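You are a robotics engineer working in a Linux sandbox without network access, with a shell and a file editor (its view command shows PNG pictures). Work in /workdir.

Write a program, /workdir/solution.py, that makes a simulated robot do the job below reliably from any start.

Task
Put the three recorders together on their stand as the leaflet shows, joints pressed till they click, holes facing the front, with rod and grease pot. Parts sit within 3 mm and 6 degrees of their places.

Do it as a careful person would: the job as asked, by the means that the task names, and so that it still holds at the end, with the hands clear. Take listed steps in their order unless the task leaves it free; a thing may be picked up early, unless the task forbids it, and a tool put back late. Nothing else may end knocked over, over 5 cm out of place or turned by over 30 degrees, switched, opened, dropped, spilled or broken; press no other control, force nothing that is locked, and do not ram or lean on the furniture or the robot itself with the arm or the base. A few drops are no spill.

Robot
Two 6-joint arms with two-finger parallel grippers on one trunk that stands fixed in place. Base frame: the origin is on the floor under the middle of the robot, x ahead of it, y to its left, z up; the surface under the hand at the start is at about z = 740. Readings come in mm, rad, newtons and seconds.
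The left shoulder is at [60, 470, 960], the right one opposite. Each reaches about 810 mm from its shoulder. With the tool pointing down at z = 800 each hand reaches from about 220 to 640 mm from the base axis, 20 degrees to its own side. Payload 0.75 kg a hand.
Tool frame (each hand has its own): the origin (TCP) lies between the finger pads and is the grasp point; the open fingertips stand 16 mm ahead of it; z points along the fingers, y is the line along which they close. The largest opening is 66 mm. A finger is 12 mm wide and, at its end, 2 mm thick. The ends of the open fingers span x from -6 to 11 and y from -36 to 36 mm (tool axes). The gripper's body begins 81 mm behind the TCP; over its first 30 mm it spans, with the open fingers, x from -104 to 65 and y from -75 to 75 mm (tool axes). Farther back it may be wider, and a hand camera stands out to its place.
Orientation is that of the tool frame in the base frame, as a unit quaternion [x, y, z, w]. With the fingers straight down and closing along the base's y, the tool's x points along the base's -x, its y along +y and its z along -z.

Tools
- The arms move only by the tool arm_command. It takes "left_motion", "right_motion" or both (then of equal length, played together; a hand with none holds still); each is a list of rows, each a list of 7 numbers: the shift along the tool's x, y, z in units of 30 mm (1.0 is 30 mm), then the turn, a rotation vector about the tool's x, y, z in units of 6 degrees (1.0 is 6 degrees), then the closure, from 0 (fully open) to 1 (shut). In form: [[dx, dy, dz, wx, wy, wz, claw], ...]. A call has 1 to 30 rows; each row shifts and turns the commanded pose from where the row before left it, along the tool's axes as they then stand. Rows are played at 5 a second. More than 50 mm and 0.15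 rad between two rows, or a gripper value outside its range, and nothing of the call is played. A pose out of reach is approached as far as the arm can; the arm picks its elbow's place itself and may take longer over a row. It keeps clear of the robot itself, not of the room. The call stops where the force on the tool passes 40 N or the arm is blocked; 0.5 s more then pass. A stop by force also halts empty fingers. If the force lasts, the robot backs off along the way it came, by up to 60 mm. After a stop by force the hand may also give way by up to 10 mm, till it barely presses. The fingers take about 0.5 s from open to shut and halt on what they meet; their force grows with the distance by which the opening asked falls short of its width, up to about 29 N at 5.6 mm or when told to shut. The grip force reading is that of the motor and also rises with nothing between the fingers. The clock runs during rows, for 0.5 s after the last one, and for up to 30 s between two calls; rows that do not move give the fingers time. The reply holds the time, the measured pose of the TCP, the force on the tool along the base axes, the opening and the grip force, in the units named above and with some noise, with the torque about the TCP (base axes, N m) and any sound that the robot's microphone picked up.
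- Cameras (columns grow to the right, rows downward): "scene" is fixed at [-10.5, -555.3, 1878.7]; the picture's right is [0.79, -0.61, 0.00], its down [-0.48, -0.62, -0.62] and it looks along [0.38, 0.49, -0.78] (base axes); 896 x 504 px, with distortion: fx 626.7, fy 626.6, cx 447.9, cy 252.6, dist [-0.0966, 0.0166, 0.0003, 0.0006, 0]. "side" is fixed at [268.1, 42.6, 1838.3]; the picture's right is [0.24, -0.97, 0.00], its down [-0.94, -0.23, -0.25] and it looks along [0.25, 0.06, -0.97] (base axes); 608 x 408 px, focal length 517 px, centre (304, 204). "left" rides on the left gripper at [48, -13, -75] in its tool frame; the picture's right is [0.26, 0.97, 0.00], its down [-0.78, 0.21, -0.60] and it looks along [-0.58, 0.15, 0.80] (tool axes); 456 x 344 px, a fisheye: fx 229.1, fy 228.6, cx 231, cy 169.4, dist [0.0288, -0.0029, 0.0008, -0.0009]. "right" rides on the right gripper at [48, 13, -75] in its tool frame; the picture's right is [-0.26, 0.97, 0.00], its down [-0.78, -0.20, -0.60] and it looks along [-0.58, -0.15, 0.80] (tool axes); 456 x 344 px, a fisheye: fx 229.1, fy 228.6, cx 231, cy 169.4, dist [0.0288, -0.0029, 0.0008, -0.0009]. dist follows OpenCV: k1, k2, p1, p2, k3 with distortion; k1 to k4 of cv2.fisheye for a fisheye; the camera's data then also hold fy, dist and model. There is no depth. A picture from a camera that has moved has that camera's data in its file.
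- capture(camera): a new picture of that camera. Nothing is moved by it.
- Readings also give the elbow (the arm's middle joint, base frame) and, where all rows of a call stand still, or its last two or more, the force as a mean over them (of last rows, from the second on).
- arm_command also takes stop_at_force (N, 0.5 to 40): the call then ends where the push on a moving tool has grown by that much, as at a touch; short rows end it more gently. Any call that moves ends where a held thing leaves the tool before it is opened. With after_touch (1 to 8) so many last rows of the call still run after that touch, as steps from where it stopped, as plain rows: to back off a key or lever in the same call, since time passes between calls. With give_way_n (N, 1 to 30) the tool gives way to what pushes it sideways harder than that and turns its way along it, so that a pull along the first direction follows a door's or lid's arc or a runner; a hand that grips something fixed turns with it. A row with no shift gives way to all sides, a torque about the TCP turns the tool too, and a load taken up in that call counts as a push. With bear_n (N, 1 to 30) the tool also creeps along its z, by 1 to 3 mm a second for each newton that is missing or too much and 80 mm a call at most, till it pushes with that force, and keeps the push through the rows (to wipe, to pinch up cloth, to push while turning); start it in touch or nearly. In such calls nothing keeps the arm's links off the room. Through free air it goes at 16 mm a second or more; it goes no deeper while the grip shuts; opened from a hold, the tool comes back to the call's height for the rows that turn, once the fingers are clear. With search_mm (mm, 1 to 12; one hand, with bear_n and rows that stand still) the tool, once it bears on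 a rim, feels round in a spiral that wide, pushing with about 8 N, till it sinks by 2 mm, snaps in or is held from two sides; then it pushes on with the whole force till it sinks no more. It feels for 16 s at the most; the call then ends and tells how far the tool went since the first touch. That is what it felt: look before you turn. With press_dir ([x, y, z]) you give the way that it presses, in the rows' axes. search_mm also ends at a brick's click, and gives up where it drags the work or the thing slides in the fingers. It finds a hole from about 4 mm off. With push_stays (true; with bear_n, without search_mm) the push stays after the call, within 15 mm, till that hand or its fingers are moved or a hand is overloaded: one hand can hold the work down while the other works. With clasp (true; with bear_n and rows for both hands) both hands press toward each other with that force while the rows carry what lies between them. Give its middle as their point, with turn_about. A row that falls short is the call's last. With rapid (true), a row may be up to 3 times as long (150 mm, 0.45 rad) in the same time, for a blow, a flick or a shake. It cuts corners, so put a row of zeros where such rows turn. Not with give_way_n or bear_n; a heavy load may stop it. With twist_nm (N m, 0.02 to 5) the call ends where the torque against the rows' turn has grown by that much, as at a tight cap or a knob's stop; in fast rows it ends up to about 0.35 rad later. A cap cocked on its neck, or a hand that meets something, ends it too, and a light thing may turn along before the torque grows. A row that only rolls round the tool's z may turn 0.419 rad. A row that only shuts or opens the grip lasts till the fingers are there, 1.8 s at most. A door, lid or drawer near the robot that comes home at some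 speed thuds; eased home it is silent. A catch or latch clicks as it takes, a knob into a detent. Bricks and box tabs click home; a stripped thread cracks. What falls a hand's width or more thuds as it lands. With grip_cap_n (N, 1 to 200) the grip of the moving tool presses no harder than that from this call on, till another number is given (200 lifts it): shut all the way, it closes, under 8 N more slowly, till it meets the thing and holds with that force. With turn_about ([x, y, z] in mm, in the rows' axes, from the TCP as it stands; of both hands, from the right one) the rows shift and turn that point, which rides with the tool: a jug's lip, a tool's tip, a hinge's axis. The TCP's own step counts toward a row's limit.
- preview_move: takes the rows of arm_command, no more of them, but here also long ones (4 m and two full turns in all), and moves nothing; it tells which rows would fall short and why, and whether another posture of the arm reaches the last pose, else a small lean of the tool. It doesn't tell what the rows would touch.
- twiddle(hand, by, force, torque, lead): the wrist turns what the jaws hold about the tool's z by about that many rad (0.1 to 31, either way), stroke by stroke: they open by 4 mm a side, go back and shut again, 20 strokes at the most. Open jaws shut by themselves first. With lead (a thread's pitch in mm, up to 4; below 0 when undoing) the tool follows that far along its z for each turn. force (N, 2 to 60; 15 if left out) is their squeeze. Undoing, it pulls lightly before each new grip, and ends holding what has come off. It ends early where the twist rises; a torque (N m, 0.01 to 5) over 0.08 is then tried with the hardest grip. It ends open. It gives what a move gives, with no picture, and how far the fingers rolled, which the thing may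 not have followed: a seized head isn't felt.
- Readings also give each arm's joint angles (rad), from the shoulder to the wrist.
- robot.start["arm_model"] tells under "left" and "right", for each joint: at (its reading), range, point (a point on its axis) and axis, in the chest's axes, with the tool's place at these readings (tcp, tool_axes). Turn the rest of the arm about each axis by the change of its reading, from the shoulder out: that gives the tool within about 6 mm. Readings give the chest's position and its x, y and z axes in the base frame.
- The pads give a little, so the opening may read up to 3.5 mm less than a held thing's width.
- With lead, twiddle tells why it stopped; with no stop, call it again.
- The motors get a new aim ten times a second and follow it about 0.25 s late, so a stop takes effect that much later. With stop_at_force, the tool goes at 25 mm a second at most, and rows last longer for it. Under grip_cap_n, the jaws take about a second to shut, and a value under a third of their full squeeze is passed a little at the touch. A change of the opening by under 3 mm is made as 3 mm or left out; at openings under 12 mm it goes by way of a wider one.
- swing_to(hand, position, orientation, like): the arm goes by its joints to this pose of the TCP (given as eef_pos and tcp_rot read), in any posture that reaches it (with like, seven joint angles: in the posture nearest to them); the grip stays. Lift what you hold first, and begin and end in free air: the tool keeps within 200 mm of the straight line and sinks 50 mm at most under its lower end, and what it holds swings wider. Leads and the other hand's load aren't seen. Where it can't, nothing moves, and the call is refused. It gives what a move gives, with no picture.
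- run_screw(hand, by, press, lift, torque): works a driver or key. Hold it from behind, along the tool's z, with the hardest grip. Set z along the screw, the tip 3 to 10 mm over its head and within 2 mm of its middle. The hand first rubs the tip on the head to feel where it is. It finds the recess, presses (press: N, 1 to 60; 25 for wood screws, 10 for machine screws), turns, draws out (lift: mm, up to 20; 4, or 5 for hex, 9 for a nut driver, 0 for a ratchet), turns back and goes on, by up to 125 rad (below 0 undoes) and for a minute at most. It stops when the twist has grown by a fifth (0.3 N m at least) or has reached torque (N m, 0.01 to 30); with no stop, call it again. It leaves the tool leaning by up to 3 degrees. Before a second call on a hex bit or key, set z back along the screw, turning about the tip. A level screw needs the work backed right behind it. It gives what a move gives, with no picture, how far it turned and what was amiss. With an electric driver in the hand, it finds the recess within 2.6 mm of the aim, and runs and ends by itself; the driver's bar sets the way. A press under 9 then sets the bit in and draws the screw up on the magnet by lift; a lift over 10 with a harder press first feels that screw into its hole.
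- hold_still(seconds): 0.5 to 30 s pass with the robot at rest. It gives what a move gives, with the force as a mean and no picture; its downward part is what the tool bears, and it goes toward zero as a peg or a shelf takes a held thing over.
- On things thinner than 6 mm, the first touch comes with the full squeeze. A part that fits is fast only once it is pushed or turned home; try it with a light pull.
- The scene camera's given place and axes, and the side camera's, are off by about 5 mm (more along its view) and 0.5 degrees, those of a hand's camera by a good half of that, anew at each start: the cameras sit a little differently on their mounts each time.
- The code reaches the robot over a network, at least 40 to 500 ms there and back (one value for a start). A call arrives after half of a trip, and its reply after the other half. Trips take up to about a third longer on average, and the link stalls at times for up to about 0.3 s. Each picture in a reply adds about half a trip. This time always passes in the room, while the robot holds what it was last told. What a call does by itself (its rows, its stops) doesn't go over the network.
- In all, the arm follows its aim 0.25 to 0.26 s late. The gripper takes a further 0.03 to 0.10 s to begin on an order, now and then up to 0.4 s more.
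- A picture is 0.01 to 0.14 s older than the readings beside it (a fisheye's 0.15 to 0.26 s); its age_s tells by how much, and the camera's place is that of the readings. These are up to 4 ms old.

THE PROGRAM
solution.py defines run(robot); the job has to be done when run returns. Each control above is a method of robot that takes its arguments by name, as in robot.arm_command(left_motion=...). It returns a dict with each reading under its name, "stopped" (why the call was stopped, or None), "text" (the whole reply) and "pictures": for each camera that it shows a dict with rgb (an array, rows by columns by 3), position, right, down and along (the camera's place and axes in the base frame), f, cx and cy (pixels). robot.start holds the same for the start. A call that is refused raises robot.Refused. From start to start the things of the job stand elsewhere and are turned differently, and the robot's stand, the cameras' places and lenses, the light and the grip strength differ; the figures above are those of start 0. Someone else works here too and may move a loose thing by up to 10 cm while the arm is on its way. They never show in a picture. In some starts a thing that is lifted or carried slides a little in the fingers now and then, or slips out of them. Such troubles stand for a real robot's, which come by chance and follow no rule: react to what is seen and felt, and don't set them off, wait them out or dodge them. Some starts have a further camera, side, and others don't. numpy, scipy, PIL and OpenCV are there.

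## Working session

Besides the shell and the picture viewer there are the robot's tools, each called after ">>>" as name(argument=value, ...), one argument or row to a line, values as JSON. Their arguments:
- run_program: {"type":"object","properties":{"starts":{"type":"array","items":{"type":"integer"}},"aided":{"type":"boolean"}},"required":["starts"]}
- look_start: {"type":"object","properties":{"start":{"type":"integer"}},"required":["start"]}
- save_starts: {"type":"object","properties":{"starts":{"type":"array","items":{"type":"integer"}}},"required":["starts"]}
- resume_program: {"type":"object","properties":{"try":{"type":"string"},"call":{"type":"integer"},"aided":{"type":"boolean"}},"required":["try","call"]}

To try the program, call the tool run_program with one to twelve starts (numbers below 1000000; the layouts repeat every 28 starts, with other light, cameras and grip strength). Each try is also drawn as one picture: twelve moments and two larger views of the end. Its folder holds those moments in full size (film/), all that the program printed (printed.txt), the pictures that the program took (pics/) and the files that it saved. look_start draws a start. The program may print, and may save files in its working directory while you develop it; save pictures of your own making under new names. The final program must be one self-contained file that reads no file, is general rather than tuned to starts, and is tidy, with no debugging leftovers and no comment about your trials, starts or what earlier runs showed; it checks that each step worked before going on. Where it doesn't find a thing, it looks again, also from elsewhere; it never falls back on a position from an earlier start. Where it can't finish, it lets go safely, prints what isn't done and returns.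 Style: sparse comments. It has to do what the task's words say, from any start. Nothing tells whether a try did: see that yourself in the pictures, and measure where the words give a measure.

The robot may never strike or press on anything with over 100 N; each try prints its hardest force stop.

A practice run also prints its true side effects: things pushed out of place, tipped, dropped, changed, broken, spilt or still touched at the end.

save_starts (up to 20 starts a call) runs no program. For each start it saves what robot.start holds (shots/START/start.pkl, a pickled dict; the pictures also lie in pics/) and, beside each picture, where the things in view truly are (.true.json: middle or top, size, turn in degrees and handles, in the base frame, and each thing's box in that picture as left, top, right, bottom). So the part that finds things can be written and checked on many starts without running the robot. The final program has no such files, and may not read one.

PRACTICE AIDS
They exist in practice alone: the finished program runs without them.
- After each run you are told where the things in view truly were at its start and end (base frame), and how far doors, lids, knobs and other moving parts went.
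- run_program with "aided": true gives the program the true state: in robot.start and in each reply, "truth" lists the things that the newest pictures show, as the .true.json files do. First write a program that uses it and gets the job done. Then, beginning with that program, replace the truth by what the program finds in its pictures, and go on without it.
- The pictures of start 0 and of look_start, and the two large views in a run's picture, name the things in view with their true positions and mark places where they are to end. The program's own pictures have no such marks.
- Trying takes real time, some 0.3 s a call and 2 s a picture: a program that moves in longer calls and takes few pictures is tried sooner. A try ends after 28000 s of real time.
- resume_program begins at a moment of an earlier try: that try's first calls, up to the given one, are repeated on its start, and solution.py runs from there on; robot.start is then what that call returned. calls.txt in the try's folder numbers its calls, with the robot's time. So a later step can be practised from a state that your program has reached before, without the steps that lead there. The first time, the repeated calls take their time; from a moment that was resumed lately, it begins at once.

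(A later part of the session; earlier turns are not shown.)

```bash
cd /workdir/src; cat e_world.py f_find.py g_room.py
```

```text
from d_parts import *

# ---------------------------------------------------------------- what the robot believes

def spread(shifts, turns):
    """Standard deviations of a pose, from mm and degrees."""
    return np.r_[np.broadcast_to(shifts, 3), np.broadcast_to(turns, 3) * DEG]


OFFSETS = np.array([1.0, 0.4, 0.4, 2.5, 2.0, 1.5]) * DEG
BASE = spread((5, 4, 2), (0.3, 0.3, 0.01))
PLAY = spread(0.35, 0.08)
MISFIT = np.diag(np.r_[spread(0.15, 0.1), 0.4] ** 2)


class Node:
    """A thing or a camera, posed in its parent (the room if there is none). Its error is six numbers of the state."""

    size = 6

    def __init__(self, name, solids=()):
        self.name, self.solids = name, solids
        self.colour, self.kind = name.split()[0], name.split()[-1]
        self.parent, self.local, self.at = None, None, None
        if solids:
            corners = np.concatenate([s.corners for s in solids])
            self.centre = (corners.min(0) + corners.max(0)) / 2
            self.reach = np.linalg.norm(corners - self.centre, axis=1).max()
            self.length, self.radius = corners[:, 2].max(), corners[:, 0].max()
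            self.stands = self.kind not in ("middle", "head", "rod")
            self.marks_seen = not self.stands
            self.last = None

    @property
    def pose(self):
        return self.local if self.parent is None else self.parent.pose @ self.local

    @property
    def middle(self):
        return apply(self.pose, self.centre)

    @property
    def known(self):
        return self.local is not None and (self.parent is None or self.parent.known)

    def within(self, other):
        return self is other or self.parent is not None and self.parent.within(other)

    def relative(self, ancestor):
        return np.eye(4) if self is ancestor else self.parent.relative(ancestor) @ self.local

    def jacobian(self, n):
        J = np.zeros((6, n)) if self.parent is None else self.parent.jacobian(n)
        J[:, self.at] = adjoint(self.pose)
        return J

    def nudge(self, x):
        self.local = self.local @ twist(x)


class Arm(Node):
    """An arm's readings, corrected by joint offsets, the place of its base and some play."""

    size = 18

    def __init__(self, start, hand):
        super().__init__(hand)
        self.chain, self.nominal = Chain(start, hand), Chain(start, hand)
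        self.play, self.trim = np.zeros(6), np.eye(4)
        self.load, self.span, self.closure = None, 0.0, 0.0
        self.lean = np.zeros(6)
        self.note(start)

    def note(self, reply):
        self.q = np.array(reply[self.name + "_joint angles"])[JOINTS]
        self.gap = reply[self.name + "_finger_gap"]
        self.read = pose(Rotation.from_quat(reply[self.name + "_tcp_rot"]).as_matrix(), reply[self.name + "_eef_pos"])
        self.refresh()

    def refresh(self):
        self.local = self.chain.forward(self.q) @ inv(self.nominal.forward(self.q)) @ self.read @ self.trim @ twist(self.play)

    def jacobian(self, n):
        J = np.zeros((6, n))
        J[:, self.at] = np.c_[self.chain.jacobian(self.q, np.zeros(3)), adjoint(self.chain.base), adjoint(self.local)]
        return J

    def nudge(self, x):
        self.chain.offset = self.chain.offset + x[:6]
        self.chain.base = self.chain.base @ twist(x[6:12])
        self.play = self.play + x[12:]
        self.refresh()

    def scene(self, q=None):
        upper, fore, _, tool = self.chain.links(self.q if q is None else q)
        tool = self.local if q is None else tool
        fingers = [(solids, tool @ shift(y=side * self.gap / 2)) for side, solids in FINGERS.items()]
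        return fingers + [(PALM, tool), (FOREARM, fore), (UPPER_ARM, upper)]


class World:
    """A Kalman filter over the calibration of arms and cameras and the poses of all things."""

    def __init__(self, start):
        self.arms = {hand: Arm(start, hand) for hand in HANDS}
        self.cameras = {name: Node(name) for name in start["pictures"]}
        self.things = {name: Node(name, solids) for name, solids in shapes().items()}
        self.nodes = [*self.arms.values(), *self.cameras.values(), *self.things.values()]
        self.n = 0
        for node in self.nodes:
            node.at = slice(self.n, self.n + node.size)
            self.n += node.size
        self.P = np.zeros((self.n, self.n))
        self.mounts = {}
        for arm in self.arms.values():
            self.P[arm.at, arm.at] = np.diag(np.r_[OFFSETS, BASE, PLAY] ** 2)
        for name, camera in self.cameras.items():
            C = picture_pose(start["pictures"][name])
            if name in HANDS:
                self.mounts[name] = inv(self.arms[name].read) @ C
                self.put(camera, self.arms[name], self.mounts[name], spread(3, 0.4))
            else:
                self.put(camera, None, C, spread((5, 5, 9), 0.5))
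        for rest, (_, cradled) in RESTS.items():
            for name, (x, y, *_) in cradled.items():
                lying = pose(spin(0, -np.pi / 2), (x, y - self.things[name].length / 2, CRADLE_Z))
                self.put(self.things[name], self.things[rest], lying, spread((0.3, 0.3, 0.7), (0.2, 0.2, 1)))

    def put(self, node, parent, local, doubt):
        """Forget where node was. doubt is a covariance or standard deviations in its own axes."""
        node.parent, node.local = parent, local
        self.P[node.at] = self.P[:, node.at] = 0
        self.loosen(node, doubt)

    def loosen(self, node, doubt):
        self.P[node.at, node.at] += np.diag(doubt ** 2) if doubt.ndim == 1 else doubt

    def hand_on(self, node, parent):
        """Give node another parent where it stands."""
        F = np.eye(self.n)
        F[node.at] = adjoint(inv(node.pose)) @ (node.jacobian(self.n) - (parent.jacobian(self.n) if parent else 0))
        self.P = F @ self.P @ F.T
        node.parent, node.local = parent, inv(parent.pose) @ node.pose if parent else node.pose

    def doubt(self, node, other, T):
        """Covariance of the motion of node against other, about and along the pose T."""
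        A = adjoint(inv(T)) @ (node.jacobian(self.n) - other.jacobian(self.n))
        return A @ self.P @ A.T

    def note(self, reply):
        for arm in self.arms.values():
            before = arm.read
            arm.note(reply)
            step = np.abs(gap_between(before, arm.read) * (1, 1, 1, 150, 150, 150)).max()
            kept = np.exp(-step / 150)
            play = slice(arm.at.stop - 6, arm.at.stop)
            self.P[play] *= kept
            self.P[:, play] *= kept
            self.P[play, play] += np.diag((1 - kept ** 2) * PLAY ** 2)
            arm.play = arm.play * kept
            arm.refresh()

    def view(self, camera, picture):
        view = View(camera, picture)
        if camera in HANDS:
            arm = self.arms[camera]
            # A picture's pose is finer than the arm's own reading.
            arm.trim = inv(arm.read) @ view.read @ inv(self.mounts[camera])
            arm.refresh()
        return view

    def nudge(self, x):
        for node in self.nodes:
            if node.local is not None:
                node.nudge(x[node.at])

    def placed(self):
        return [thing for thing in self.things.values() if thing.known]

    def scene(self, camera=None, without=None):
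        scene = [(thing.solids, thing.pose) for thing in self.placed() if not thing.within(without)]
        scene.append((PLATFORM, np.eye(4)))
        for hand, arm in self.arms.items():
            scene += arm.scene()[:2 if hand == camera else None]
        return scene

    def leverage(self, view, C, camera, edges, things):
        """For each thing: its edges, how they move with it (or swell), and how it moves with the state."""
        pull = np.einsum("ni,nij->nj", edges.normals, edges.motion(view, C))
        for k in np.unique(edges.owner):
            i = np.flatnonzero(edges.owner == k)
            middle = things[k].middle
            J = np.c_[pull[i], np.cross(edges.points[i] - middle, pull[i]), edges.outward[i]]
            A = adjoint(pose(p=-middle)) @ (things[k].jacobian(self.n) - camera.jacobian(self.n))
            yield things[k], i, J, A

    def align(self, view, wanted):
        """Pull the state onto the edges in a picture, coarse to fine."""
        things, camera = self.placed(), self.cameras[view.camera]
        total, information, support, width = np.zeros(self.n), np.zeros((self.n, self.n)), {}, None
        while width != 1.0:
            C = camera.pose
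            edges = Edges(view, C, self.scene(view.camera), [k for k, t in enumerate(things) if t in wanted], 4.0)
            groups = [g for g in self.leverage(view, C, camera, edges, things) if len(g[1]) >= 5]
            if not groups:
                break
            gates = [np.sqrt(((J[:, :6] @ (A @ self.P @ A.T)) * J[:, :6]).sum(1)) for _, _, J, A in groups]
            widest = np.clip(1.3 * max(np.percentile(gate, 80) for gate in gates), 1.7, 22)
            width = widest if width is None else max(0.68 * width, 1.0)
            gates = [np.clip(1.3 * gate, 1.7, widest) * width / widest for gate in gates]
            shifts, likeness = edges.peaks(view, int(2.5 * width) + 2)
            x = np.zeros(self.n)
            for _ in range(3):
                information, pull = np.zeros((self.n, self.n)), np.zeros(self.n)
                for (thing, i, J, A), gate in zip(groups, gates):
                    gate = np.maximum(gate, 1.0)
                    near = likeness[i] * np.exp(-0.5 * ((shifts[i] - (J[:, :6] @ (A @ x))[:, None]) / gate[:, None]) ** 2)
                    mass = near.sum(1)
                    weighted = J.T * (mass / (mass + 0.1) / gate ** 2)
                    H = weighted @ J
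                    damp = np.linalg.inv(np.eye(7) + H @ MISFIT)
                    information += A.T @ (damp @ H)[:6, :6] @ A
                    pull += A.T @ (damp @ weighted @ ((near * shifts[i]).sum(1) / (mass + 1e-9)))[:6]
                    support[thing] = (len(i), (mass > 0.25).mean())
                x = np.linalg.solve(np.eye(self.n) + self.P @ information, self.P @ pull - total)
            self.nudge(x)
            total += x
        return total, information, support

    def rehearse(self, view, thing):
        """How many of a thing's edge points a picture bears out, without learning from it."""
        total, _, support = self.align(view, {thing})
        self.nudge(-total)
        return np.prod(support.get(thing, 0))

    def fit(self, view, wanted=None):
        """Learn from a picture. Returns for each thing in view how many edge points it has and what share was seen."""
        wanted, report = set(wanted or self.placed()), {}
        while True:
            total, information, support = self.align(view, wanted)
            report.update(support)
            absent = {thing for thing, (_, share) in support.items() if share < 0.35}
            if not absent:
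                P = np.linalg.solve(np.eye(self.n) + self.P @ information, self.P)
                self.P = (P + P.T) / 2
                return report
            self.nudge(-total)
            wanted -= absent
from e_world import *

# ---------------------------------------------------------------- finding things on the table

CONTRAST = (tones(PALETTE) - tones(PALETTE[PAINT["table"]])) * np.float32([0.85, 0.75, 0.75])
LEEWAY = np.float32([0.26, 0.11, 0.06]) + np.float32([0.1, 0.2, 0.25]) * np.abs(CONTRAST)
LEEWAY[PAINT["table"]] = 0.24, 0.055, 0.04


def resemblance(tone, paint):
    d = tone - CONTRAST[paint]
    d[..., 1] += 0.33 * np.minimum(d[..., 0], 0) * (paint == PAINT["table"])
    d /= LEEWAY[paint]
    return 1 / (1 + (np.einsum("...i,...i->...", d, d) / 4) ** 2)


class Survey:
    """A picture set against what the world explains without one thing, in order to find that thing."""

    def __init__(self, world, view, thing):
        self.view, self.C = view, world.cameras[view.camera].pose
        self.thing, self.eye = thing, self.C[:3, 3]
        self.parts = [(t.solids, t.relative(thing)) for t in world.things.values() if t.within(thing)]
        w, h = view.lens.size
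        pixels = np.stack(np.meshgrid(np.arange(1, w, 3), np.arange(1, h, 3)), -1)
        cast_in = cast(world.scene(view.camera, thing), self.eye, view.rays(self.C, pixels.reshape(-1, 2)))
        depth, paint = (np.where(view.inside(pixels), a.reshape(pixels.shape[:2]), 0) for a in cast_in[:2])

        def full(image, grow=1):
            image = cv2.dilate(image.astype(np.float32), np.ones((grow, grow)))
            return cv2.resize(image, None, fx=3, fy=3, interpolation=cv2.INTER_NEAREST)[:h - 1, :w - 1]

        self.depth = -full(-depth, 1)
        self.depth = np.where(full(paint == PAINT["robot"], 3) > 0, -full(-depth, 3), self.depth)
        tone = tones(cv2.GaussianBlur(view.rgb, (0, 0), 0.7))[:self.depth.shape[0], :self.depth.shape[1]]
        table = tone[full(paint == PAINT["table"]) > 0]
        if len(table) > 2000:
            tone -= np.median(table[table[:, 1] < np.percentile(table[:, 1], 70)], 0)
        else:
            tone -= tones(PALETTE[PAINT["table"]])
        self.tone = tone
        self.explained = resemblance(tone, PAINT["table"])
        for p in set(np.unique(paint)) - {PAINT["table"], PAINT["other"]}:
            near = full(paint == p, 3) > 0
            self.explained[near] = np.maximum(self.explained[near], resemblance(tone[near], p))
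        self.modelled = full((paint != PAINT["other"]) & (paint < PAINT["beak"]))

    def template(self, T, n):
        """Points on the thing at T as the camera would see it, their paints, and points just around it."""
        centre = apply(T, self.thing.centre)
        frame = tool_pose(centre, centre - self.eye, (0.1, 0.2, 1))
        step = np.clip(self.thing.radius / 5, 2, 20)
        side = np.arange(-1.15 * self.thing.reach - 12, 1.15 * self.thing.reach + 12, step)
        grid = apply(frame, np.stack(np.meshgrid(side, side, [0]), -1).reshape(-1, 3))
        rays = unit(grid - self.eye)
        depth, paint, owner = cast([(solids, T @ L) for solids, L in self.parts], self.eye, rays)
        hit = (owner >= 0).reshape(len(side), -1).astype(np.uint8)
        wide = int(max(1, round(2.5 * np.linalg.norm(centre - self.eye) / self.view.lens.f[0] / step)))
        ring = cv2.dilate(hit, np.ones((2 * wide + 1,) * 2)) - cv2.dilate(hit, np.ones((2 * wide - 1,) * 2))
        points = self.eye + rays * np.minimum(depth, np.where(owner < 0, np.linalg.norm(grid - self.eye, axis=1), np.inf))[:, None]
        inner, outer = (np.random.default_rng(0).permutation(np.flatnonzero(mask))[:k] for mask, k in ((hit, n), (ring, n // 2)))
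        return apply(inv(T), points[np.r_[inner, outer]]), paint[inner]

    def score(self, template, poses):
        """How well the picture shows the template at each pose, 1 at best."""
        points, paint = template
        n = len(paint)
        local = apply(inv(self.C) @ poses, points).astype(np.float32)
        x, y = np.moveaxis(np.clip(self.view.lens.project(local) + 0.5, 0, np.array(self.depth.shape[::-1]) - 1).astype(int), -1, 0)
        seen = (self.depth[y, x] > np.linalg.norm(local, axis=-1) - 25) & (local[..., 2] > 0)
        explained, weight = self.explained[y, x], seen * (0.3 + 0.7 * self.modelled[y, x])
        like = resemblance(self.tone[y[:, :n], x[:, :n]], paint)
        inner = (1 - explained[:, :n]) * (0.35 + 0.65 * like) - explained[:, :n] * (1 - like)
        outer = np.where(weight[:, n:] > 0.5, 1 - explained[:, n:], 0.4)
        return (inner * weight[:, :n]).sum(1) / max(n, 1) - 0.5 * outer.sum(1) / max(len(points) - n, 1)

    def rating(self, T):
        return self.score(self.template(T, 400), T[None])[0]

    def refine(self, place, resting, step, turned):
        for k in range(5):
            template = self.template(flat(*place[:2], TABLE_Z, place[2]) @ resting, 400)
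            steps = np.arange(-2, 3) * 0.55 ** (k + 1)
            tries = place + np.stack(np.meshgrid(steps * step, steps * step, steps * turned if turned else [0]), -1).reshape(-1, 3)
            scores = self.score(template, flat(tries[:, 0], tries[:, 1], TABLE_Z, tries[:, 2]) @ resting)
            place = tries[scores.argmax()]
        return scores.max(), place

    def search(self, resting, yaws, area):
        """The likeliest places (score, (x, y, yaw)) in area for the thing when it rests on the table like this."""
        step = np.clip(self.thing.radius / 2.5, 4, 22)
        found = []
        for xs in np.array_split(np.arange(*area[0], step), np.ptp(area[0]) // 300 + 1):
            for ys in np.array_split(np.arange(*area[1], step), np.ptp(area[1]) // 300 + 1):
                x, y = (a.ravel() for a in np.meshgrid(xs, ys))
                shown = self.view.inside(self.view.project(self.C, np.c_[x, y, 0 * x + TABLE_Z]))
                x, y = x[shown], y[shown]
                for yaw in yaws if len(x) else ():
                    template = self.template(flat(x.mean(), y.mean(), TABLE_Z, yaw) @ resting, 70)
                    scores = self.score(template, flat(x, y, TABLE_Z, yaw) @ resting)
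                    found += [(scores[k], np.array([x[k], y[k], yaw])) for k in np.argsort(-scores)[:3]]
        distinct = []
        for score, place in sorted(found, key=lambda f: -f[0]):
            if len(distinct) < 4 and score > 0.05 and all(
                    np.hypot(*(place - p)[:2]) > 2.5 * step or abs(wrap(place[2] - p[2])) > 1 for p in distinct):
                distinct.append(place)
        turned = abs(yaws[1] - yaws[0]) if len(yaws) > 1 else 0
        return sorted((self.refine(place, resting, step, turned) for place in distinct), key=lambda f: -f[0])


# ---------------------------------------------------------------- which way a joint faces

ROLLS = np.arange(-90, 90) * 2 * DEG


def mark_templates(colour, half, angle, u, v, blur):
    """A hole or window as it may look, in tones over the surface offsets u (round) and v (along)."""
    body = PALETTE[PAINT[colour]]
    if angle is None:
        rho = np.hypot(u, v)[..., None] / half
        looks = [((0.8, 1.3), 1), ((0.8, 1.0), 0)] if colour != "cream" else [((0.3, 1.0), 0)]
        canvases = [body * np.where(rho < 1, a, np.where(rho < 1.33, b * np.array([1.06, 1, 0.94]) ** warm, 1)) for (a, b), warm in looks]
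    else:
        window = (np.abs(v) < half) & (np.abs(u) < angle * (1 - 0.09 * v / half))
        slot = (v >= half) & (v < 1.5 * half) & (np.abs(u) < 0.78 * angle)
        canvases = [np.where(window[..., None], PALETTE[PAINT["cork"]], np.where(slot[..., None], PALETTE[PAINT["dark"]], body))]
    return [tones(cv2.GaussianBlur(c.astype(np.float32), (0, 0), blur[0], sigmaY=blur[1])) for c in canvases]


def relief(patches):
    """Patches (..., rows, columns, tones) without the streaks and bands of plain shading."""
    patches = patches - patches.mean(-2, keepdims=True)
    patches = patches - patches.mean(-3, keepdims=True)
    saddle = np.outer(*(np.linspace(-1, 1, n) for n in patches.shape[-3:-1]))[..., None]
    return (patches - saddle * (patches * saddle).sum((-3, -2), keepdims=True) / (saddle ** 2).sum()) * (1, 0.35, 0.2)


def match_marks(view, C, scene, thing):
    """For each of ROLLS: how well the picture matches the marks turned by that much, and on how many pixels."""
    T, eye = thing.pose, C[:3, 3]
    x, y, eye_z = apply(inv(T), eye)
    ahead = int(round(np.arctan2(x, -y) / (2 * DEG))) + np.arange(-36, 37)
    likeness, pixels = np.zeros((2, len(ROLLS)))
    for z, half, angle in marks(thing.colour, thing.kind):
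        r, distance = thing.solids[0].radius(z), np.linalg.norm((x, y, eye_z - z))
        pixel, squash = distance / view.lens.f[0], np.hypot(x, y) / distance
        if half < 1.1 * pixel or squash < 0.4:
            continue
        v = np.linspace(-1, 1, 21) * (1.6 * half + pixel if angle is None else 1.6 * half)
        wide = int(np.ceil((v[-1] / r if angle is None else angle + 10 * DEG) / (2 * DEG)))
        u = np.arange(-wide, wide + 1) * 2 * DEG
        blur = 1.15 * pixel / r / (2 * DEG), 1.15 * pixel / squash / (v[1] - v[0])
        templates = relief(np.array(mark_templates(thing.colour, half, angle, *np.meshgrid(u * (r if angle is None else 1), v), blur)))
        best, area = np.zeros((2, len(ahead) - 2 * wide))
        for lift in (0, -0.6, 0.6):
            heights = (z + lift + v)[:, None, None]
            points = apply(T, heading(ahead * 2 * DEG - np.pi / 2) * thing.solids[0].radius(heights) + heights * EZ)
            at = view.project(C, points)
            if not lift:
                sight = (points - eye)[::2].reshape(-1, 3)
                shown = (cast(scene, eye, unit(sight))[0] > np.linalg.norm(sight, axis=1) - 2).reshape(-1, len(ahead))
                shown = np.convolve(~(shown & view.inside(at[::2], 2)).all(0), np.ones(len(u)), "valid") == 0
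                area = shown * np.cos(np.linspace(-1, 1, len(shown)) * (len(shown) - 1) * DEG) * squash * np.ptp(u) * r * np.ptp(v) / pixel ** 2
            windows = relief(np.moveaxis(np.lib.stride_tricks.sliding_window_view(tones(sample(view.rgb, at)), len(u), 1), (1, 2), (0, 3)))
            ncc = np.einsum("nrck,trck->tn", windows, templates) / np.sqrt(
                np.outer((templates ** 2).sum((1, 2, 3)), (windows ** 2).sum((1, 2, 3)) + 1e-9))
            best = np.maximum(best, ncc.max(0)) if lift else ncc.max(0)
        columns = (ahead[wide:-wide] + 90) % 180
        likeness[columns] += best * area
        pixels[columns] += area
    return likeness / np.maximum(pixels, 1), pixels
from f_find import *

# ---------------------------------------------------------------- clearance and paths

FAR = 40.0
UNSEEN = [box(*TABLE, (TABLE_Z, TABLE_Z + 90), "other")]
REACHES = np.array([600, 600, 500, 200, 220, 120.0])


def finger_balls(gap):
    return np.concatenate([(FINGER_BALLS + (0, gap / 2, 0, 0)) * (1, side, 1, 1) for side in (1, -1)])


def hand_balls(gap):
    return np.r_[finger_balls(gap), PALM_BALLS]


def load_balls(thing, held):
    """Balls that fill a turned thing which sits at held in the tool."""
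    r = thing.radius
    z = np.linspace(0.6 * r, thing.length - 0.6 * r, int(thing.length / 12) + 1)
    return np.c_[apply(held, np.outer(z, EZ)), np.full(len(z), r)]


def clearance(T, balls, scene, floor=True):
    """Least distance (up to FAR) from the balls, placed at each pose of T, to the scene and the table."""
    points, radii = apply(T, balls[:, :3]), balls[:, 3]
    least = np.minimum(points[..., 2] - radii - TABLE_Z if floor else FAR, np.full(points.shape[:-1], FAR))
    for solids, S in scene:
        local = apply(inv(S), points)
        corners = np.concatenate([s.corners for s in solids])
        outside = np.maximum(corners.min(0) - local, local - corners.max(0)).max(-1)
        near = np.nonzero(outside - radii < least)
        if len(near[0]):
            least[near] = np.minimum(least[near], np.min([s.distance(local[near]) for s in solids], 0) - radii[near[-1]])
    return least.min(-1)


class Room:
    """What one arm has to keep clear of."""

    def __init__(self, world, arm, gap=None, skip=(), alone=False, held=None):
        self.chain = arm.chain
        other, = [a for a in world.arms.values() if a is not arm]
        self.scene = [(t.solids, t.pose) for t in world.placed()
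                      if t not in skip and not t.within(arm) and not (alone and t.within(other))]
        self.scene += [(PLATFORM, np.eye(4))] + [(TURRET, a.chain.base) for a in (arm, other)]
        if not alone:
            self.scene += other.scene()
        if not all(t.known for t in world.things.values()):
            self.scene.append((UNSEEN, np.eye(4)))
        self.balls = hand_balls(arm.gap if gap is None else gap)
        if held is None and arm.load is not None and arm.load not in skip:
            held = (arm.load, arm.load.local)
        if held:
            self.balls = np.r_[self.balls, load_balls(*held)]

    def clear(self, q):
        """Clearance for each posture; -1 where the arm can't take it."""
        found = np.full(q.shape[:-1], -1.0)
        ok = (self.chain.slack(q) > 0.04) & (q[..., 2] > 0.25) & (q[..., 2] < 2.85)
        if ok.any():
            upper, fore, wrist, tool = self.chain.links(q[ok])
            own = clearance(inv(wrist) @ tool, PALM_BALLS[:-3], [([tube(24, -300, -45)], np.eye(4))], floor=False)
            least = np.minimum(clearance(tool, self.balls, self.scene), clearance(fore, FOREARM_BALLS, self.scene))
            found[ok] = np.where(own > 0, least, -1)
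        return found

    def passable(self, a, b, ends, margin):
        """Whether the straight way between two postures is clear. Near the ends (posture, clearance) less will do."""
        q = np.linspace(a, b, int(np.abs(b - a) @ REACHES / 22) + 2)
        if np.abs(q[:, 4]).min() < 0.15 and abs(b[3] - a[3]) > abs(b[4] - a[4]) + 0.1:
            return False
        need = np.min([np.minimum(margin, has - 2 + 0.12 * (np.abs(q - end) @ REACHES)) for end, has in ends], 0)
        return all((self.clear(q[k]) >= need[k]).all() for k in (slice(2, None, 5), slice(None)))

    def route(self, start, goal, rng, margin=22.0):
        """Postures that lead from start to goal (RRT-Connect, then short cuts), or None."""
        ends = [(q, self.clear(q[None])[0]) for q in (start, goal)]
        if self.passable(start, goal, ends, margin):
            return [start, goal]
        trees = [[(start, None)], [(goal, None)]]
        low, high = self.chain.limits.T
        for k in range(500):
            grown, other = trees[k % 2], trees[1 - k % 2]
            centre = start + (goal - start) * rng.random() - (0, 0.25, 0.15, 0, 0, 0)
            q = np.clip(centre + rng.normal(size=6) * (0.3, 0.3, 0.3, 0.6, 0.6, 0.6) * (0.6 + k / 250), low + 0.1, high - 0.1)
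            if self.clear(q[None])[0] < margin:
                continue
            links = []
            for tree in (grown, other):
                near = sorted(tree, key=lambda node: np.abs(node[0] - q) @ REACHES)[:2]
                links.append(next((node for node in near if self.passable(node[0], q, ends, margin)), None))
                if links[-1] is not None:
                    tree.append((q, links[-1]))
            if all(link is not None for link in links):
                halves = [[], []]
                for half, node in zip(halves, (trees[0][-1], trees[1][-1][1])):
                    while node is not None:
                        half.append(node[0])
                        node = node[1]
                return self.shorten(halves[0][::-1] + halves[1], ends, margin)
        return None

    def shorten(self, path, ends, margin):
        k = 1
        while k < len(path) - 1:
            if self.passable(path[k - 1], path[k + 1], ends, margin):
                del path[k]
                continue
            for share in (0.5, 0.3):
                q = path[k] + share * ((path[k - 1] + path[k + 1]) / 2 - path[k])
                if all(self.passable(q, path[k + side], ends, margin) for side in (-1, 1)):
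                    path[k] = q
            k += 1
        return path
```

```bash
cd /workdir/src; cat h_motion.py i_plan.py j_watch.py
```

```text
from g_room import *

# ---------------------------------------------------------------- moving the arms

OPENING = 66.0
SAG = np.array([0, 0.12, 0.12, 0.5, 0.5, 0.5]) * DEG
FRICTION = np.array([0.1, 0.62, 0.27, 0.12, 0.12, 0.1]) * DEG
GIVE = np.array([0.3, 0.2, 0.22, 0.7, 0.7, 0.7]) * DEG


def trace(*words):
    print("   ", *words)


class Trouble(Exception):
    """A step did not work."""


def straight(A, B, step=4.0):
    """Poses along the straight way from A to B."""
    D = gap_between(A, B)
    n = int(max(np.linalg.norm(D[:3]), 150 * np.linalg.norm(D[3:])) / step) + 1
    return np.array([A @ twist(D * k / n) for k in range(n + 1)])


def unloaded(arm, q):
    """The aim that holds the arm's own weight at q."""
    return q - SAG * arm.nominal.weight(q)


class Driver:
    """Sends rows that allow for the arms' sag and friction, and keeps the world up to date."""

    def __init__(self, robot):
        self.robot = robot
        self.world = World(robot.start)
        self.rng = np.random.default_rng(0)
        self.reply = robot.start

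    def call(self, name, **arguments):
        try:
            self.reply = getattr(self.robot, name)(**arguments)
        except self.robot.Refused as refusal:
            raise Trouble(f"{name} was refused: {refusal}")
        self.world.note(self.reply)
        return self.reply

    def check_grip(self, arm):
        thing = arm.load
        if thing is not None and arm.closure == 1 and arm.gap < 0.4 * arm.span:
            self.world.hand_on(thing, None)
            arm.load, thing.last, thing.local = None, thing.middle, None
            raise Trouble(f"the {thing.name} slipped out of the {arm.name} hand")

    def capture(self, camera):
        return self.world.view(camera, self.robot.capture(camera=camera)["pictures"][camera])

    def send(self, arm, aims, **options):
        """One call that takes the motors' aim through aims. Returns why it was stopped, if it was."""
        poses = arm.nominal.forward(np.array([unloaded(arm, arm.q) + arm.lean, *aims]))
        rows = [[*(gap_between(A, B) / spread(30, 6)), arm.closure] for A, B in zip(poses, poses[1:])]
        stopped = self.call("arm_command", **{arm.name + "_motion": rows}, **options)["stopped"]
        arm.lean = (arm.q if stopped else aims[-1]) - unloaded(arm, arm.q)
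        for each in self.world.arms.values():
            self.check_grip(each)
        return stopped

    def play(self, arm, postures, **options):
        """Move through free air, leaning on each joint's friction in the direction that it turns."""
        before, lean, aims = arm.q, arm.lean, []
        for a, b in zip([before, *postures], postures):
            lean = np.clip(lean + FRICTION * (b - a) / (0.06 * DEG), -FRICTION, FRICTION)
            aims.append(unloaded(arm, b) + lean)
        stopped = self.send(arm, aims, **options)
        slid = ((arm.q - before) * lean > 0.2 * DEG * FRICTION) & (not stopped)
        arm.lean = np.where(slid, lean, np.clip(arm.lean, -FRICTION, FRICTION))
        return stopped

    def bear(self, arm, T, more):
        """In contact: steer towards the pose T and push down by so many newtons more."""
        torque = arm.chain.jacobian(arm.q, arm.pose[:3, 3])[2] * more / 1000
        aim = unloaded(arm, arm.q) + arm.lean
        step = self.postures(arm, T[None])[1] - arm.q - GIVE * torque
        return self.send(arm, [aim + step / 2] + [aim + step] * 3)

    def relax(self, arm):
        aim = unloaded(arm, arm.q)
        self.send(arm, [aim + arm.lean * share for share in np.linspace(1, 0, int(np.abs(arm.lean).max() / DEG) + 3)[1:]])

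    def follow(self, arm, path, pace=1.0, **options):
        """Run along a chain of postures, easing in and out. pace 1 is about 170 mm a second."""
        path = np.concatenate([np.linspace(a, b, int(np.abs(b - a).max() / 0.03) + 2)[1:] for a, b in zip(path, path[1:])])
        path = np.r_[[arm.q], path]
        poses = arm.nominal.forward(path)
        steps = np.array([gap_between(A, B) for A, B in zip(poses, poses[1:])])
        effort = np.max([np.linalg.norm(steps[:, :3], axis=1) / 34, np.linalg.norm(steps[:, 3:], axis=1) / 0.115,
                         np.abs(np.diff(path, axis=0)).max(1) / 0.2], 0)
        way = np.r_[0, np.cumsum(effort + 1e-9)] / pace
        n = int(way[-1] + 2.5)
        speed = np.minimum(np.minimum(np.arange(n) + 1, n - np.arange(n)), 2.5)
        times = np.cumsum(speed) / speed.sum() * way[-1]
        postures = np.array([np.interp(times, way, joint) for joint in path.T]).T
        for chunk in np.array_split(postures, (n - 1) // 30 + 1):
            stopped = self.play(arm, chunk, **options)
            if stopped:
                return stopped
            if np.abs(arm.q - chunk[-1]).max() > 0.35:
                return "off the planned way"
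        return None

    def postures(self, arm, poses):
        """Postures along poses, on from the present one; small errors of the model cancel."""
        poses = poses @ inv(arm.pose) @ arm.chain.forward(arm.q)
        path = [arm.q]
        for T in poses:
            path.append(arm.chain.nearest(T, path[-1]))
        if arm.chain.slack(np.array(path)).min() < 0 or np.abs(np.diff(path, axis=0)).max() > 0.8:
            raise Trouble(f"the {arm.name} hand can't follow a straight line there")
        return path

    def glide(self, arm, T, pace=0.5, **options):
        return self.follow(arm, self.postures(arm, straight(arm.pose, T)), pace, **options)

    def settle(self, arm, T, point=(0, 0, 0), within=0.7, tries=4):
        """Correct until point (in the tool) is where the tool pose T puts it."""
        for k in range(tries + 1):
            off = np.linalg.norm(apply(arm.pose, point) - apply(T, point)) + 40 * np.linalg.norm(gap_between(arm.pose, T)[3:]) * 0.5
            if off < within or k == tries:
                return off
            if self.play(arm, self.postures(arm, straight(arm.pose, T, 12)[1:])[1:]):
                raise Trouble(f"the {arm.name} hand met something")

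    def travel(self, arm, goal):
        """Go to a posture by a clear way."""
        for _ in range(3):
            path = Room(self.world, arm).route(arm.q, goal, self.rng)
            if path is None:
                break
            stopped = self.follow(arm, path)
            if not stopped:
                return
            trace("travel", arm.name, stopped)
        raise Trouble(f"no clear way for the {arm.name} arm")

    def grip(self, arm, gap, **options):
        arm.closure = float(np.clip(1 - gap / OPENING, 0, 1))
        self.call("arm_command", **{arm.name + "_motion": [[0] * 6 + [arm.closure]] * 3}, **options)
from h_motion import *

# ---------------------------------------------------------------- choosing grasps and viewpoints

BACK_OFF = 45.0
PAD_X = 3.0


def short_of(value, enough, span):
    return np.maximum(enough - value, 0) / span


def girth(thing, height):
    """Width of a turned thing under a pad at this height."""
    return 2 * thing.solids[0].radius(height + np.linspace(-5, 5, 5)).max()


class Grasps:
    """Tool poses in a thing's own axes, each with a cost and the opening to approach it with."""

    def __init__(self, thing):
        kind, L = thing.kind, thing.length
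        across = (-45, -30, -15, 0, 15, 30, 45)
        if kind == "foot":
            holds = [(0.43 * L, t, 0, 0.0) for t in (-30, -15, 0, 15, 30, 45, 60)]
            holds += [(0.86 * L, t, 0, 1.0 - t / 150) for t in (0, 15, 30, 45, 60, 75, 90)]
        elif kind == "pot":
            holds = [(14, t, 9, 1.0 - t / 90) for t in (30, 45, 60, 75, 90)]
        else:
            spots = {"middle": np.arange(0.2, 0.81, 0.1), "head": (0.12, 0.36, 0.48, 0.6, 0.79), "rod": (0.5, 0.68, 0.82, 0.93)}[kind]
            best = {"middle": 0.5, "head": 0.45, "rod": 0.82}[kind]
            holds = [(s * L, t, 0, abs(s - best) * L / 40 + (t / 40) ** 2) for s in spots for t in across]
        found = []
        for height, tilt, back, cost in holds:
            for around in np.arange(24) * 15 * DEG:
                out = heading(around) * np.cos(tilt * DEG) + EZ * np.sin(tilt * DEG)
                for side in (1, -1):
                    G = tool_pose(EZ * height, -out, side * np.cross(heading(around + np.pi / 2), out))
                    found.append((G @ shift(-PAD_X, 0, -back), cost, height, tilt))
        self.poses, self.cost, self.height, self.tilt = (np.array(column) for column in zip(*found))
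        self.opening = max(girth(thing, h) for h in set(self.height)) + 13

    def any_way_round(self, cost):
        return np.broadcast_to(cost.reshape(-1, 24, 2).min(1, keepdims=True), (len(cost) // 48, 24, 2)).ravel()


def rate(chain, stations):
    """Cost and postures for a hand that goes through stations [(poses, room, least clearance)] in straight lines."""
    q = np.array([chain.inverse(T) for T, _, _ in stations])
    bend = np.abs(q[..., 4]).min(0)
    ok = (chain.slack(q).min(0) > 0.1) & (bend > 0.22) & (q[..., 2].min(0) > 0.55) & (np.abs(q - q[0]).max((0, -1)) < 0.9)
    cost = np.where(ok, 3 * short_of(chain.slack(q).min(0), 0.35, 0.25) + 2 * short_of(bend, 0.55, 0.3)
                    + 3 * short_of(q[..., 2].min(0), 1.0, 0.45) + 0.15 * np.abs(q[0, ..., 3]) + 0.05 * np.abs(q[0, ..., 5]), np.inf)
    tight = np.zeros(cost.shape)
    for postures, (_, room, least) in zip(q, stations):
        ok = np.isfinite(tight + cost)
        spare = room.clear(postures[ok]) - least
        tight[ok] = np.maximum(tight[ok], np.where(spare < 0, np.inf, 4 * short_of(spare, 8, 8) ** 2))
    cost = cost + tight
    pick = cost.argmin(0)
    return cost.min(0), q[:, pick, np.arange(len(pick))]


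def berths(world, arm, thing, place, G, opening, rise):
    """Rate grasps G of a thing at place. The stations are: on it, backed off, and raised with it."""
    T = place @ G
    room, wide = (Room(world, arm, gap, skip=[thing], alone=True) for gap in (opening, OPENING))
    cost, q = rate(arm.chain, [(T, room, 1.5), (T @ shift(z=-BACK_OFF), wide, 5), (moved(T, EZ * rise), room, 6)])
    own = clearance(G, PALM_BALLS, [(thing.solids, np.eye(4))], floor=False)
    return np.where(own > 6, cost, np.inf), q


def apart(first, second, opening):
    """Clearance between two hands that hold one thing by these grasps, while either comes or goes."""
    balls = hand_balls(opening)
    hand = [(solids, shift(y=side * (opening / 2 + d))) for side, solids in FINGERS.items() for d in (0, -8)] + [(PALM, np.eye(4))]
    least = clearance(inv(first) @ second, balls, hand, floor=False)
    for a, b in ((first, second), (second, first)):
        for back in (15, BACK_OFF):
            ok = least > 0
            least[ok] = np.minimum(least[ok], clearance((inv(a) @ b)[ok] @ shift(z=-back), balls, hand, floor=False))
    return least


def meeting(world, thing, grasps, rng, handy=np.zeros((0, 4, 4))):
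    """Where two hands (poses in its axes, by name) can both get at thing: the cost, and their postures there and backed off."""
    left, right = grasps["left"], grasps["right"]
    across = unit(right[:3, 2] - left[:3, 2])
    frame = tool_pose((left[:3, 3] + right[:3, 3]) / 2, right[:3, 2] + left[:3, 2] + 1e-3 * left[:3, 0], across)
    frame = frame @ inv(tool_pose((0, 0, 0), EX, EY))
    n = 700
    where = rng.uniform((300, -90, 900), (520, 130, 1180), (n, 3))
    pitch = np.where(rng.random(n) < 0.7, rng.normal(0.7, 0.6, n), rng.uniform(-np.pi, np.pi, n))
    place = pose(spin(2, rng.normal(0, 0.3, n)) @ spin(0, rng.normal(0, 0.3, n)) @ spin(1, pitch), where) @ inv(frame)
    place = np.r_[place, handy]
    cost, postures = np.r_[(where[:, 2] - 900) / 120, np.full(len(handy), -3)], {}
    for hand, arm in world.arms.items():
        T = place @ grasps[hand]
        room = Room(world, arm, OPENING, skip=[thing], alone=True, held=(thing, inv(grasps[hand])))
        extra, postures[hand] = rate(arm.chain, [(T, room, 25), (T @ shift(z=-BACK_OFF - 10), room, 22)])
        cost = cost + extra
    for k in np.argsort(cost)[:10]:
        if np.isfinite(cost[k]):
            _, fore, _, _ = world.arms["left"].chain.links(postures["left"][0, k])
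            if clearance(fore[None], FOREARM_BALLS, world.arms["right"].scene(postures["right"][0, k]))[0] > 20:
                return cost[k], {hand: q[:, k] for hand, q in postures.items()}
    return np.inf, None


def viewpoints(world, arm, point, distances, elevations, least, rng, n=900, azimuths=(-np.pi, np.pi)):
    """Postures from which the arm's camera sees point just beyond the fingertips, with cost and the camera's poses."""
    rise = rng.uniform(*elevations, n) * DEG
    distance = rng.uniform(*distances, n)
    facing = spin(2, rng.uniform(*azimuths, n)) @ spin(1, -np.pi / 2 - rise) @ spin(2, rng.uniform(-np.pi, np.pi, n))
    C = pose(facing, point - facing[:, :, 2] * distance[:, None]) @ turn(0, -14 * DEG)
    room = Room(world, arm, OPENING if arm.load is None else None)
    cost, q = rate(arm.chain, [(C @ inv(world.cameras[arm.name].local), room, least)])
    ok = np.isfinite(cost)
    return cost[ok], q[0, ok], C[ok]


def in_sight(world, arm, eye, points, slack):
    """The share of points that nothing hides from eye, short of slack before them."""
    scene = [(t.solids, t.pose) for t in world.placed() if not t.within(arm)]
    scene += [part for other in world.arms.values() if other is not arm for part in other.scene()]
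    depth = cast(scene, eye, unit(points - eye))[0]
    return np.mean(depth > np.linalg.norm(points - eye, axis=1) - slack)
from i_plan import *

# ---------------------------------------------------------------- looking

BOARDS = ("leaflet", "long rest", "short rest", "stand")
LYING = pose(spin(0, -np.pi / 2))


class Watch(Driver):
    """Finds the things and keeps track of them."""

    def __init__(self, robot):
        super().__init__(robot)
        self.things, self.arms = self.world.things, self.world.arms
        self.stand = self.things["stand"]

    def other(self, arm):
        return next(a for a in self.arms.values() if a is not arm)

    def missing(self):
        return [t for t in sorted(self.things.values(), key=lambda t: -t.reach) if t.local is None]

    def park(self, arm):
        side = np.sign(arm.chain.base[1, 3])
        goal = arm.nominal.inverse(tool_pose((190, side * 250, 1090), -EZ, -heading(-side * 0.9)))[0]
        if np.abs(arm.q - goal).max() > 0.15:
            self.travel(arm, goal)

    def go(self, arm, goal):
        """Travel, after getting the other arm out of the way if need be."""
        other, room = self.other(arm), Room(self.world, arm)
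        crowded = room.clear(goal[None])[0] < min(30, Room(self.world, arm, alone=True).clear(goal[None])[0])
        if other.load is None and (crowded or room.route(arm.q, goal, self.rng) is None):
            self.park(other)
        self.travel(arm, goal)

    def locate(self, view, thing, area=None):
        """Search a picture for a thing on the table, and put it there if its edges bear that out."""
        survey = Survey(self.world, view, thing)
        area = area or (((720, 960), (-150, 450)) if thing.name == "leaflet" else ((270, 800), (-540, 740)))
        yaws = np.arange(-120, -59, 10) if thing.name == "leaflet" else np.arange(0, 360, 15)
        ways = [(np.eye(4), yaws if thing.name in BOARDS else [0])] if thing.stands else []
        if thing.name not in BOARDS and thing.last is not None:
            ways.append((shift(0, -thing.length / 2, 0.9 * thing.radius) @ LYING, yaws))
        found = [(score, flat(x, y, TABLE_Z, yaw), resting) for resting, yaws in ways
                 for score, (x, y, yaw) in survey.search(resting, np.array(yaws) * DEG, area)]
        score, place, resting = max(found, key=lambda f: f[0], default=(0, None, None))
        trace("locate", view.camera, thing.name, np.round([f[0] for f in found], 2), None if place is None else place[:2, 3])
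        if score < {"leaflet": 0.27, "pot": 0.3}.get(thing.name, 0.42) or thing.known and score < survey.rating(thing.pose) + 0.15:
            return False
        before, lying = (thing.parent, thing.local, self.world.P.copy()), resting[2, 2] < 0.5
        A = adjoint(inv(resting))
        doubt = spread((6, 6, 2), (4, 0.1, 4)) if lying else spread((6, 6, 0.05), (0.02, 0.02, 3))
        self.world.put(thing, None, place @ resting, A @ np.diag(doubt ** 2) @ A.T)
        self.face_round(view, thing)
        if self.world.fit(view, {t for t in self.world.placed() if t.within(thing)}).get(thing, (0, 0))[1] < 0.35 and score < 0.6:
            thing.parent, thing.local, self.world.P = before
            return False
        thing.marks_seen = False
        return True

    def face_round(self, view, thing):
        """The stand's board looks the same from both ends: let its pegs decide."""
        if thing is self.stand:
            borne = []
            for _ in range(2):
                thing.local = thing.local @ turn(2, np.pi)
                borne.append(self.world.rehearse(view, thing))
            trace("face", borne)
            if borne[0] > borne[1] + 4:
                thing.local = thing.local @ turn(2, np.pi)
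                self.world.loosen(thing, spread((3, 3, 0), (0, 0, 1)))

    def look(self, camera):
        """Take a picture and learn from it. Returns the things whose edges it bore out."""
        view = self.capture(camera)
        report = self.world.fit(view)
        for thing, (count, share) in list(report.items()):
            if share >= 0.35 or count < 25:
                continue
            if thing.parent in self.arms.values():
                before = self.world.P.copy()
                self.unsettle(thing, 5)
                report.update(self.world.fit(view, {thing}))
                if report[thing][1] < 0.35:
                    self.world.P = before
            elif thing.name != "leaflet" and not thing.parent in [t for t in self.things.values() if t.within(self.stand)]:
                self.recheck(view, thing)
        self.view = view
        seen = {thing for thing, (count, share) in report.items() if share >= 0.35 and count >= 12}
        if camera in HANDS:
            for thing in seen:
                self.read_marks(view, thing)
        return seen

    def recheck(self, view, thing):
        """A loose thing's edges weren't found: see whether it has been moved."""
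        rating = Survey(self.world, view, thing).rating(thing.pose)
        if rating < (0.15 if thing.parent is None else -0.3):
            trace("recheck", thing.name, round(rating, 2))
            thing.last = x, y, _ = thing.middle
            if not self.locate(view, thing, ((x - 125, x + 125), (y - 125, y + 125))) and rating < -0.3:
                thing.parent = thing.local = None

    def unsettle(self, thing, by):
        """Allow for a held thing having slid in the fingers."""
        A = adjoint(inv(thing.local))
        self.world.loosen(thing, A @ np.diag((by * spread((1.0, 0.2, 1.0), (0.4, 1.2, 0.4))) ** 2) @ A.T)
        self.world.loosen(thing, spread(0, (0, 0, 2 * by)))

    def read_marks(self, view, thing):
        pass

    def scan(self, camera, things):
        self.look(camera)
        for thing in things:
            if thing.local is None:
                self.locate(self.view, thing)

    def overlook(self, arm, point):
        """Bring the arm's camera high over a point of the table."""
        cost, q, _ = viewpoints(self.world, arm, np.r_[point[:2], TABLE_Z], (270, 380), (45, 88), FAR - 1, self.rng, 400)
        if len(q):
            self.go(arm, q[np.argmin(cost + 0.4 * np.abs(q - arm.q).max(1) + self.rng.uniform(0, 1, len(q)))])
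        return len(q) > 0

    def nearer_arm(self, point):
        return min(self.arms.values(), key=lambda arm: np.linalg.norm(arm.chain.base[:3, 3] - point) + 1e3 * (arm.load is not None))

    def find(self, things):
        """Look for things until all are found: where they were last, then all over the table."""
        spots = [t.last for t in things if t.last is not None and t.local is None]
        spots += [np.array([x, y, TABLE_Z]) for x, y in ((480, 500), (480, -300), (480, 100), (380, 330), (380, -130), (620, 480),
                                                          (620, -280), (400, 650), (400, -470), (650, 100))]
        for spot in spots * 2:
            if all(t.local is not None for t in things):
                return
            arm = self.nearer_arm(spot)
            if self.overlook(arm, spot):
                self.scan(arm.name, things)
        lost = [t.name for t in things if t.local is None]
        if lost:
            raise Trouble("not found: " + ", ".join(lost))

    def calibrate(self, arm, boards, distances, elevations):
        """Look at the boards from the postures that tell most about the arm's errors."""
        world, camera = self.world, self.world.cameras[arm.name]
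        for thing in boards:
            if not thing.known:
                continue
            cost, q, C = viewpoints(world, arm, thing.middle, distances, elevations, FAR - 1, self.rng, 400)
            gain = []
            for posture, eye in zip(q, C):
                J = np.zeros((6, world.n))
                J[:, arm.at.start:arm.at.start + 12] = np.c_[arm.chain.jacobian(posture, np.zeros(3)), adjoint(arm.chain.base)]
                J[:, camera.at] = adjoint(eye)
                A = adjoint(pose(p=-thing.middle)) @ (J - thing.jacobian(world.n)) / spread(0.5, 0.15)[:, None]
                gain.append(np.linalg.slogdet(np.eye(6) + A @ world.P @ A.T)[1])
            if gain:
                self.go(arm, q[np.argmax(gain - cost - 0.4 * np.abs(q - arm.q).max(1))])
                self.look(arm.name)
                if thing is self.stand and thing.known:
                    self.face_round(self.view, thing)

    def survey(self):
        for arm in self.arms.values():
            self.park(arm)
        boards = [self.things[name] for name in BOARDS]
        for camera in sorted(set(self.world.cameras) - set(HANDS)):
            self.scan(camera, boards)
        self.find(boards)
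        rests = {arm: self.things["short rest" if hand == "left" else "long rest"] for hand, arm in self.arms.items()}
        for arm, rest in rests.items():
            self.calibrate(arm, [rest, self.stand], (270, 330), (55, 88))
        self.find(self.missing())
        for arm, rest in rests.items():
            self.calibrate(arm, [rest, self.stand, self.stand], (180, 260), (35, 88))
```

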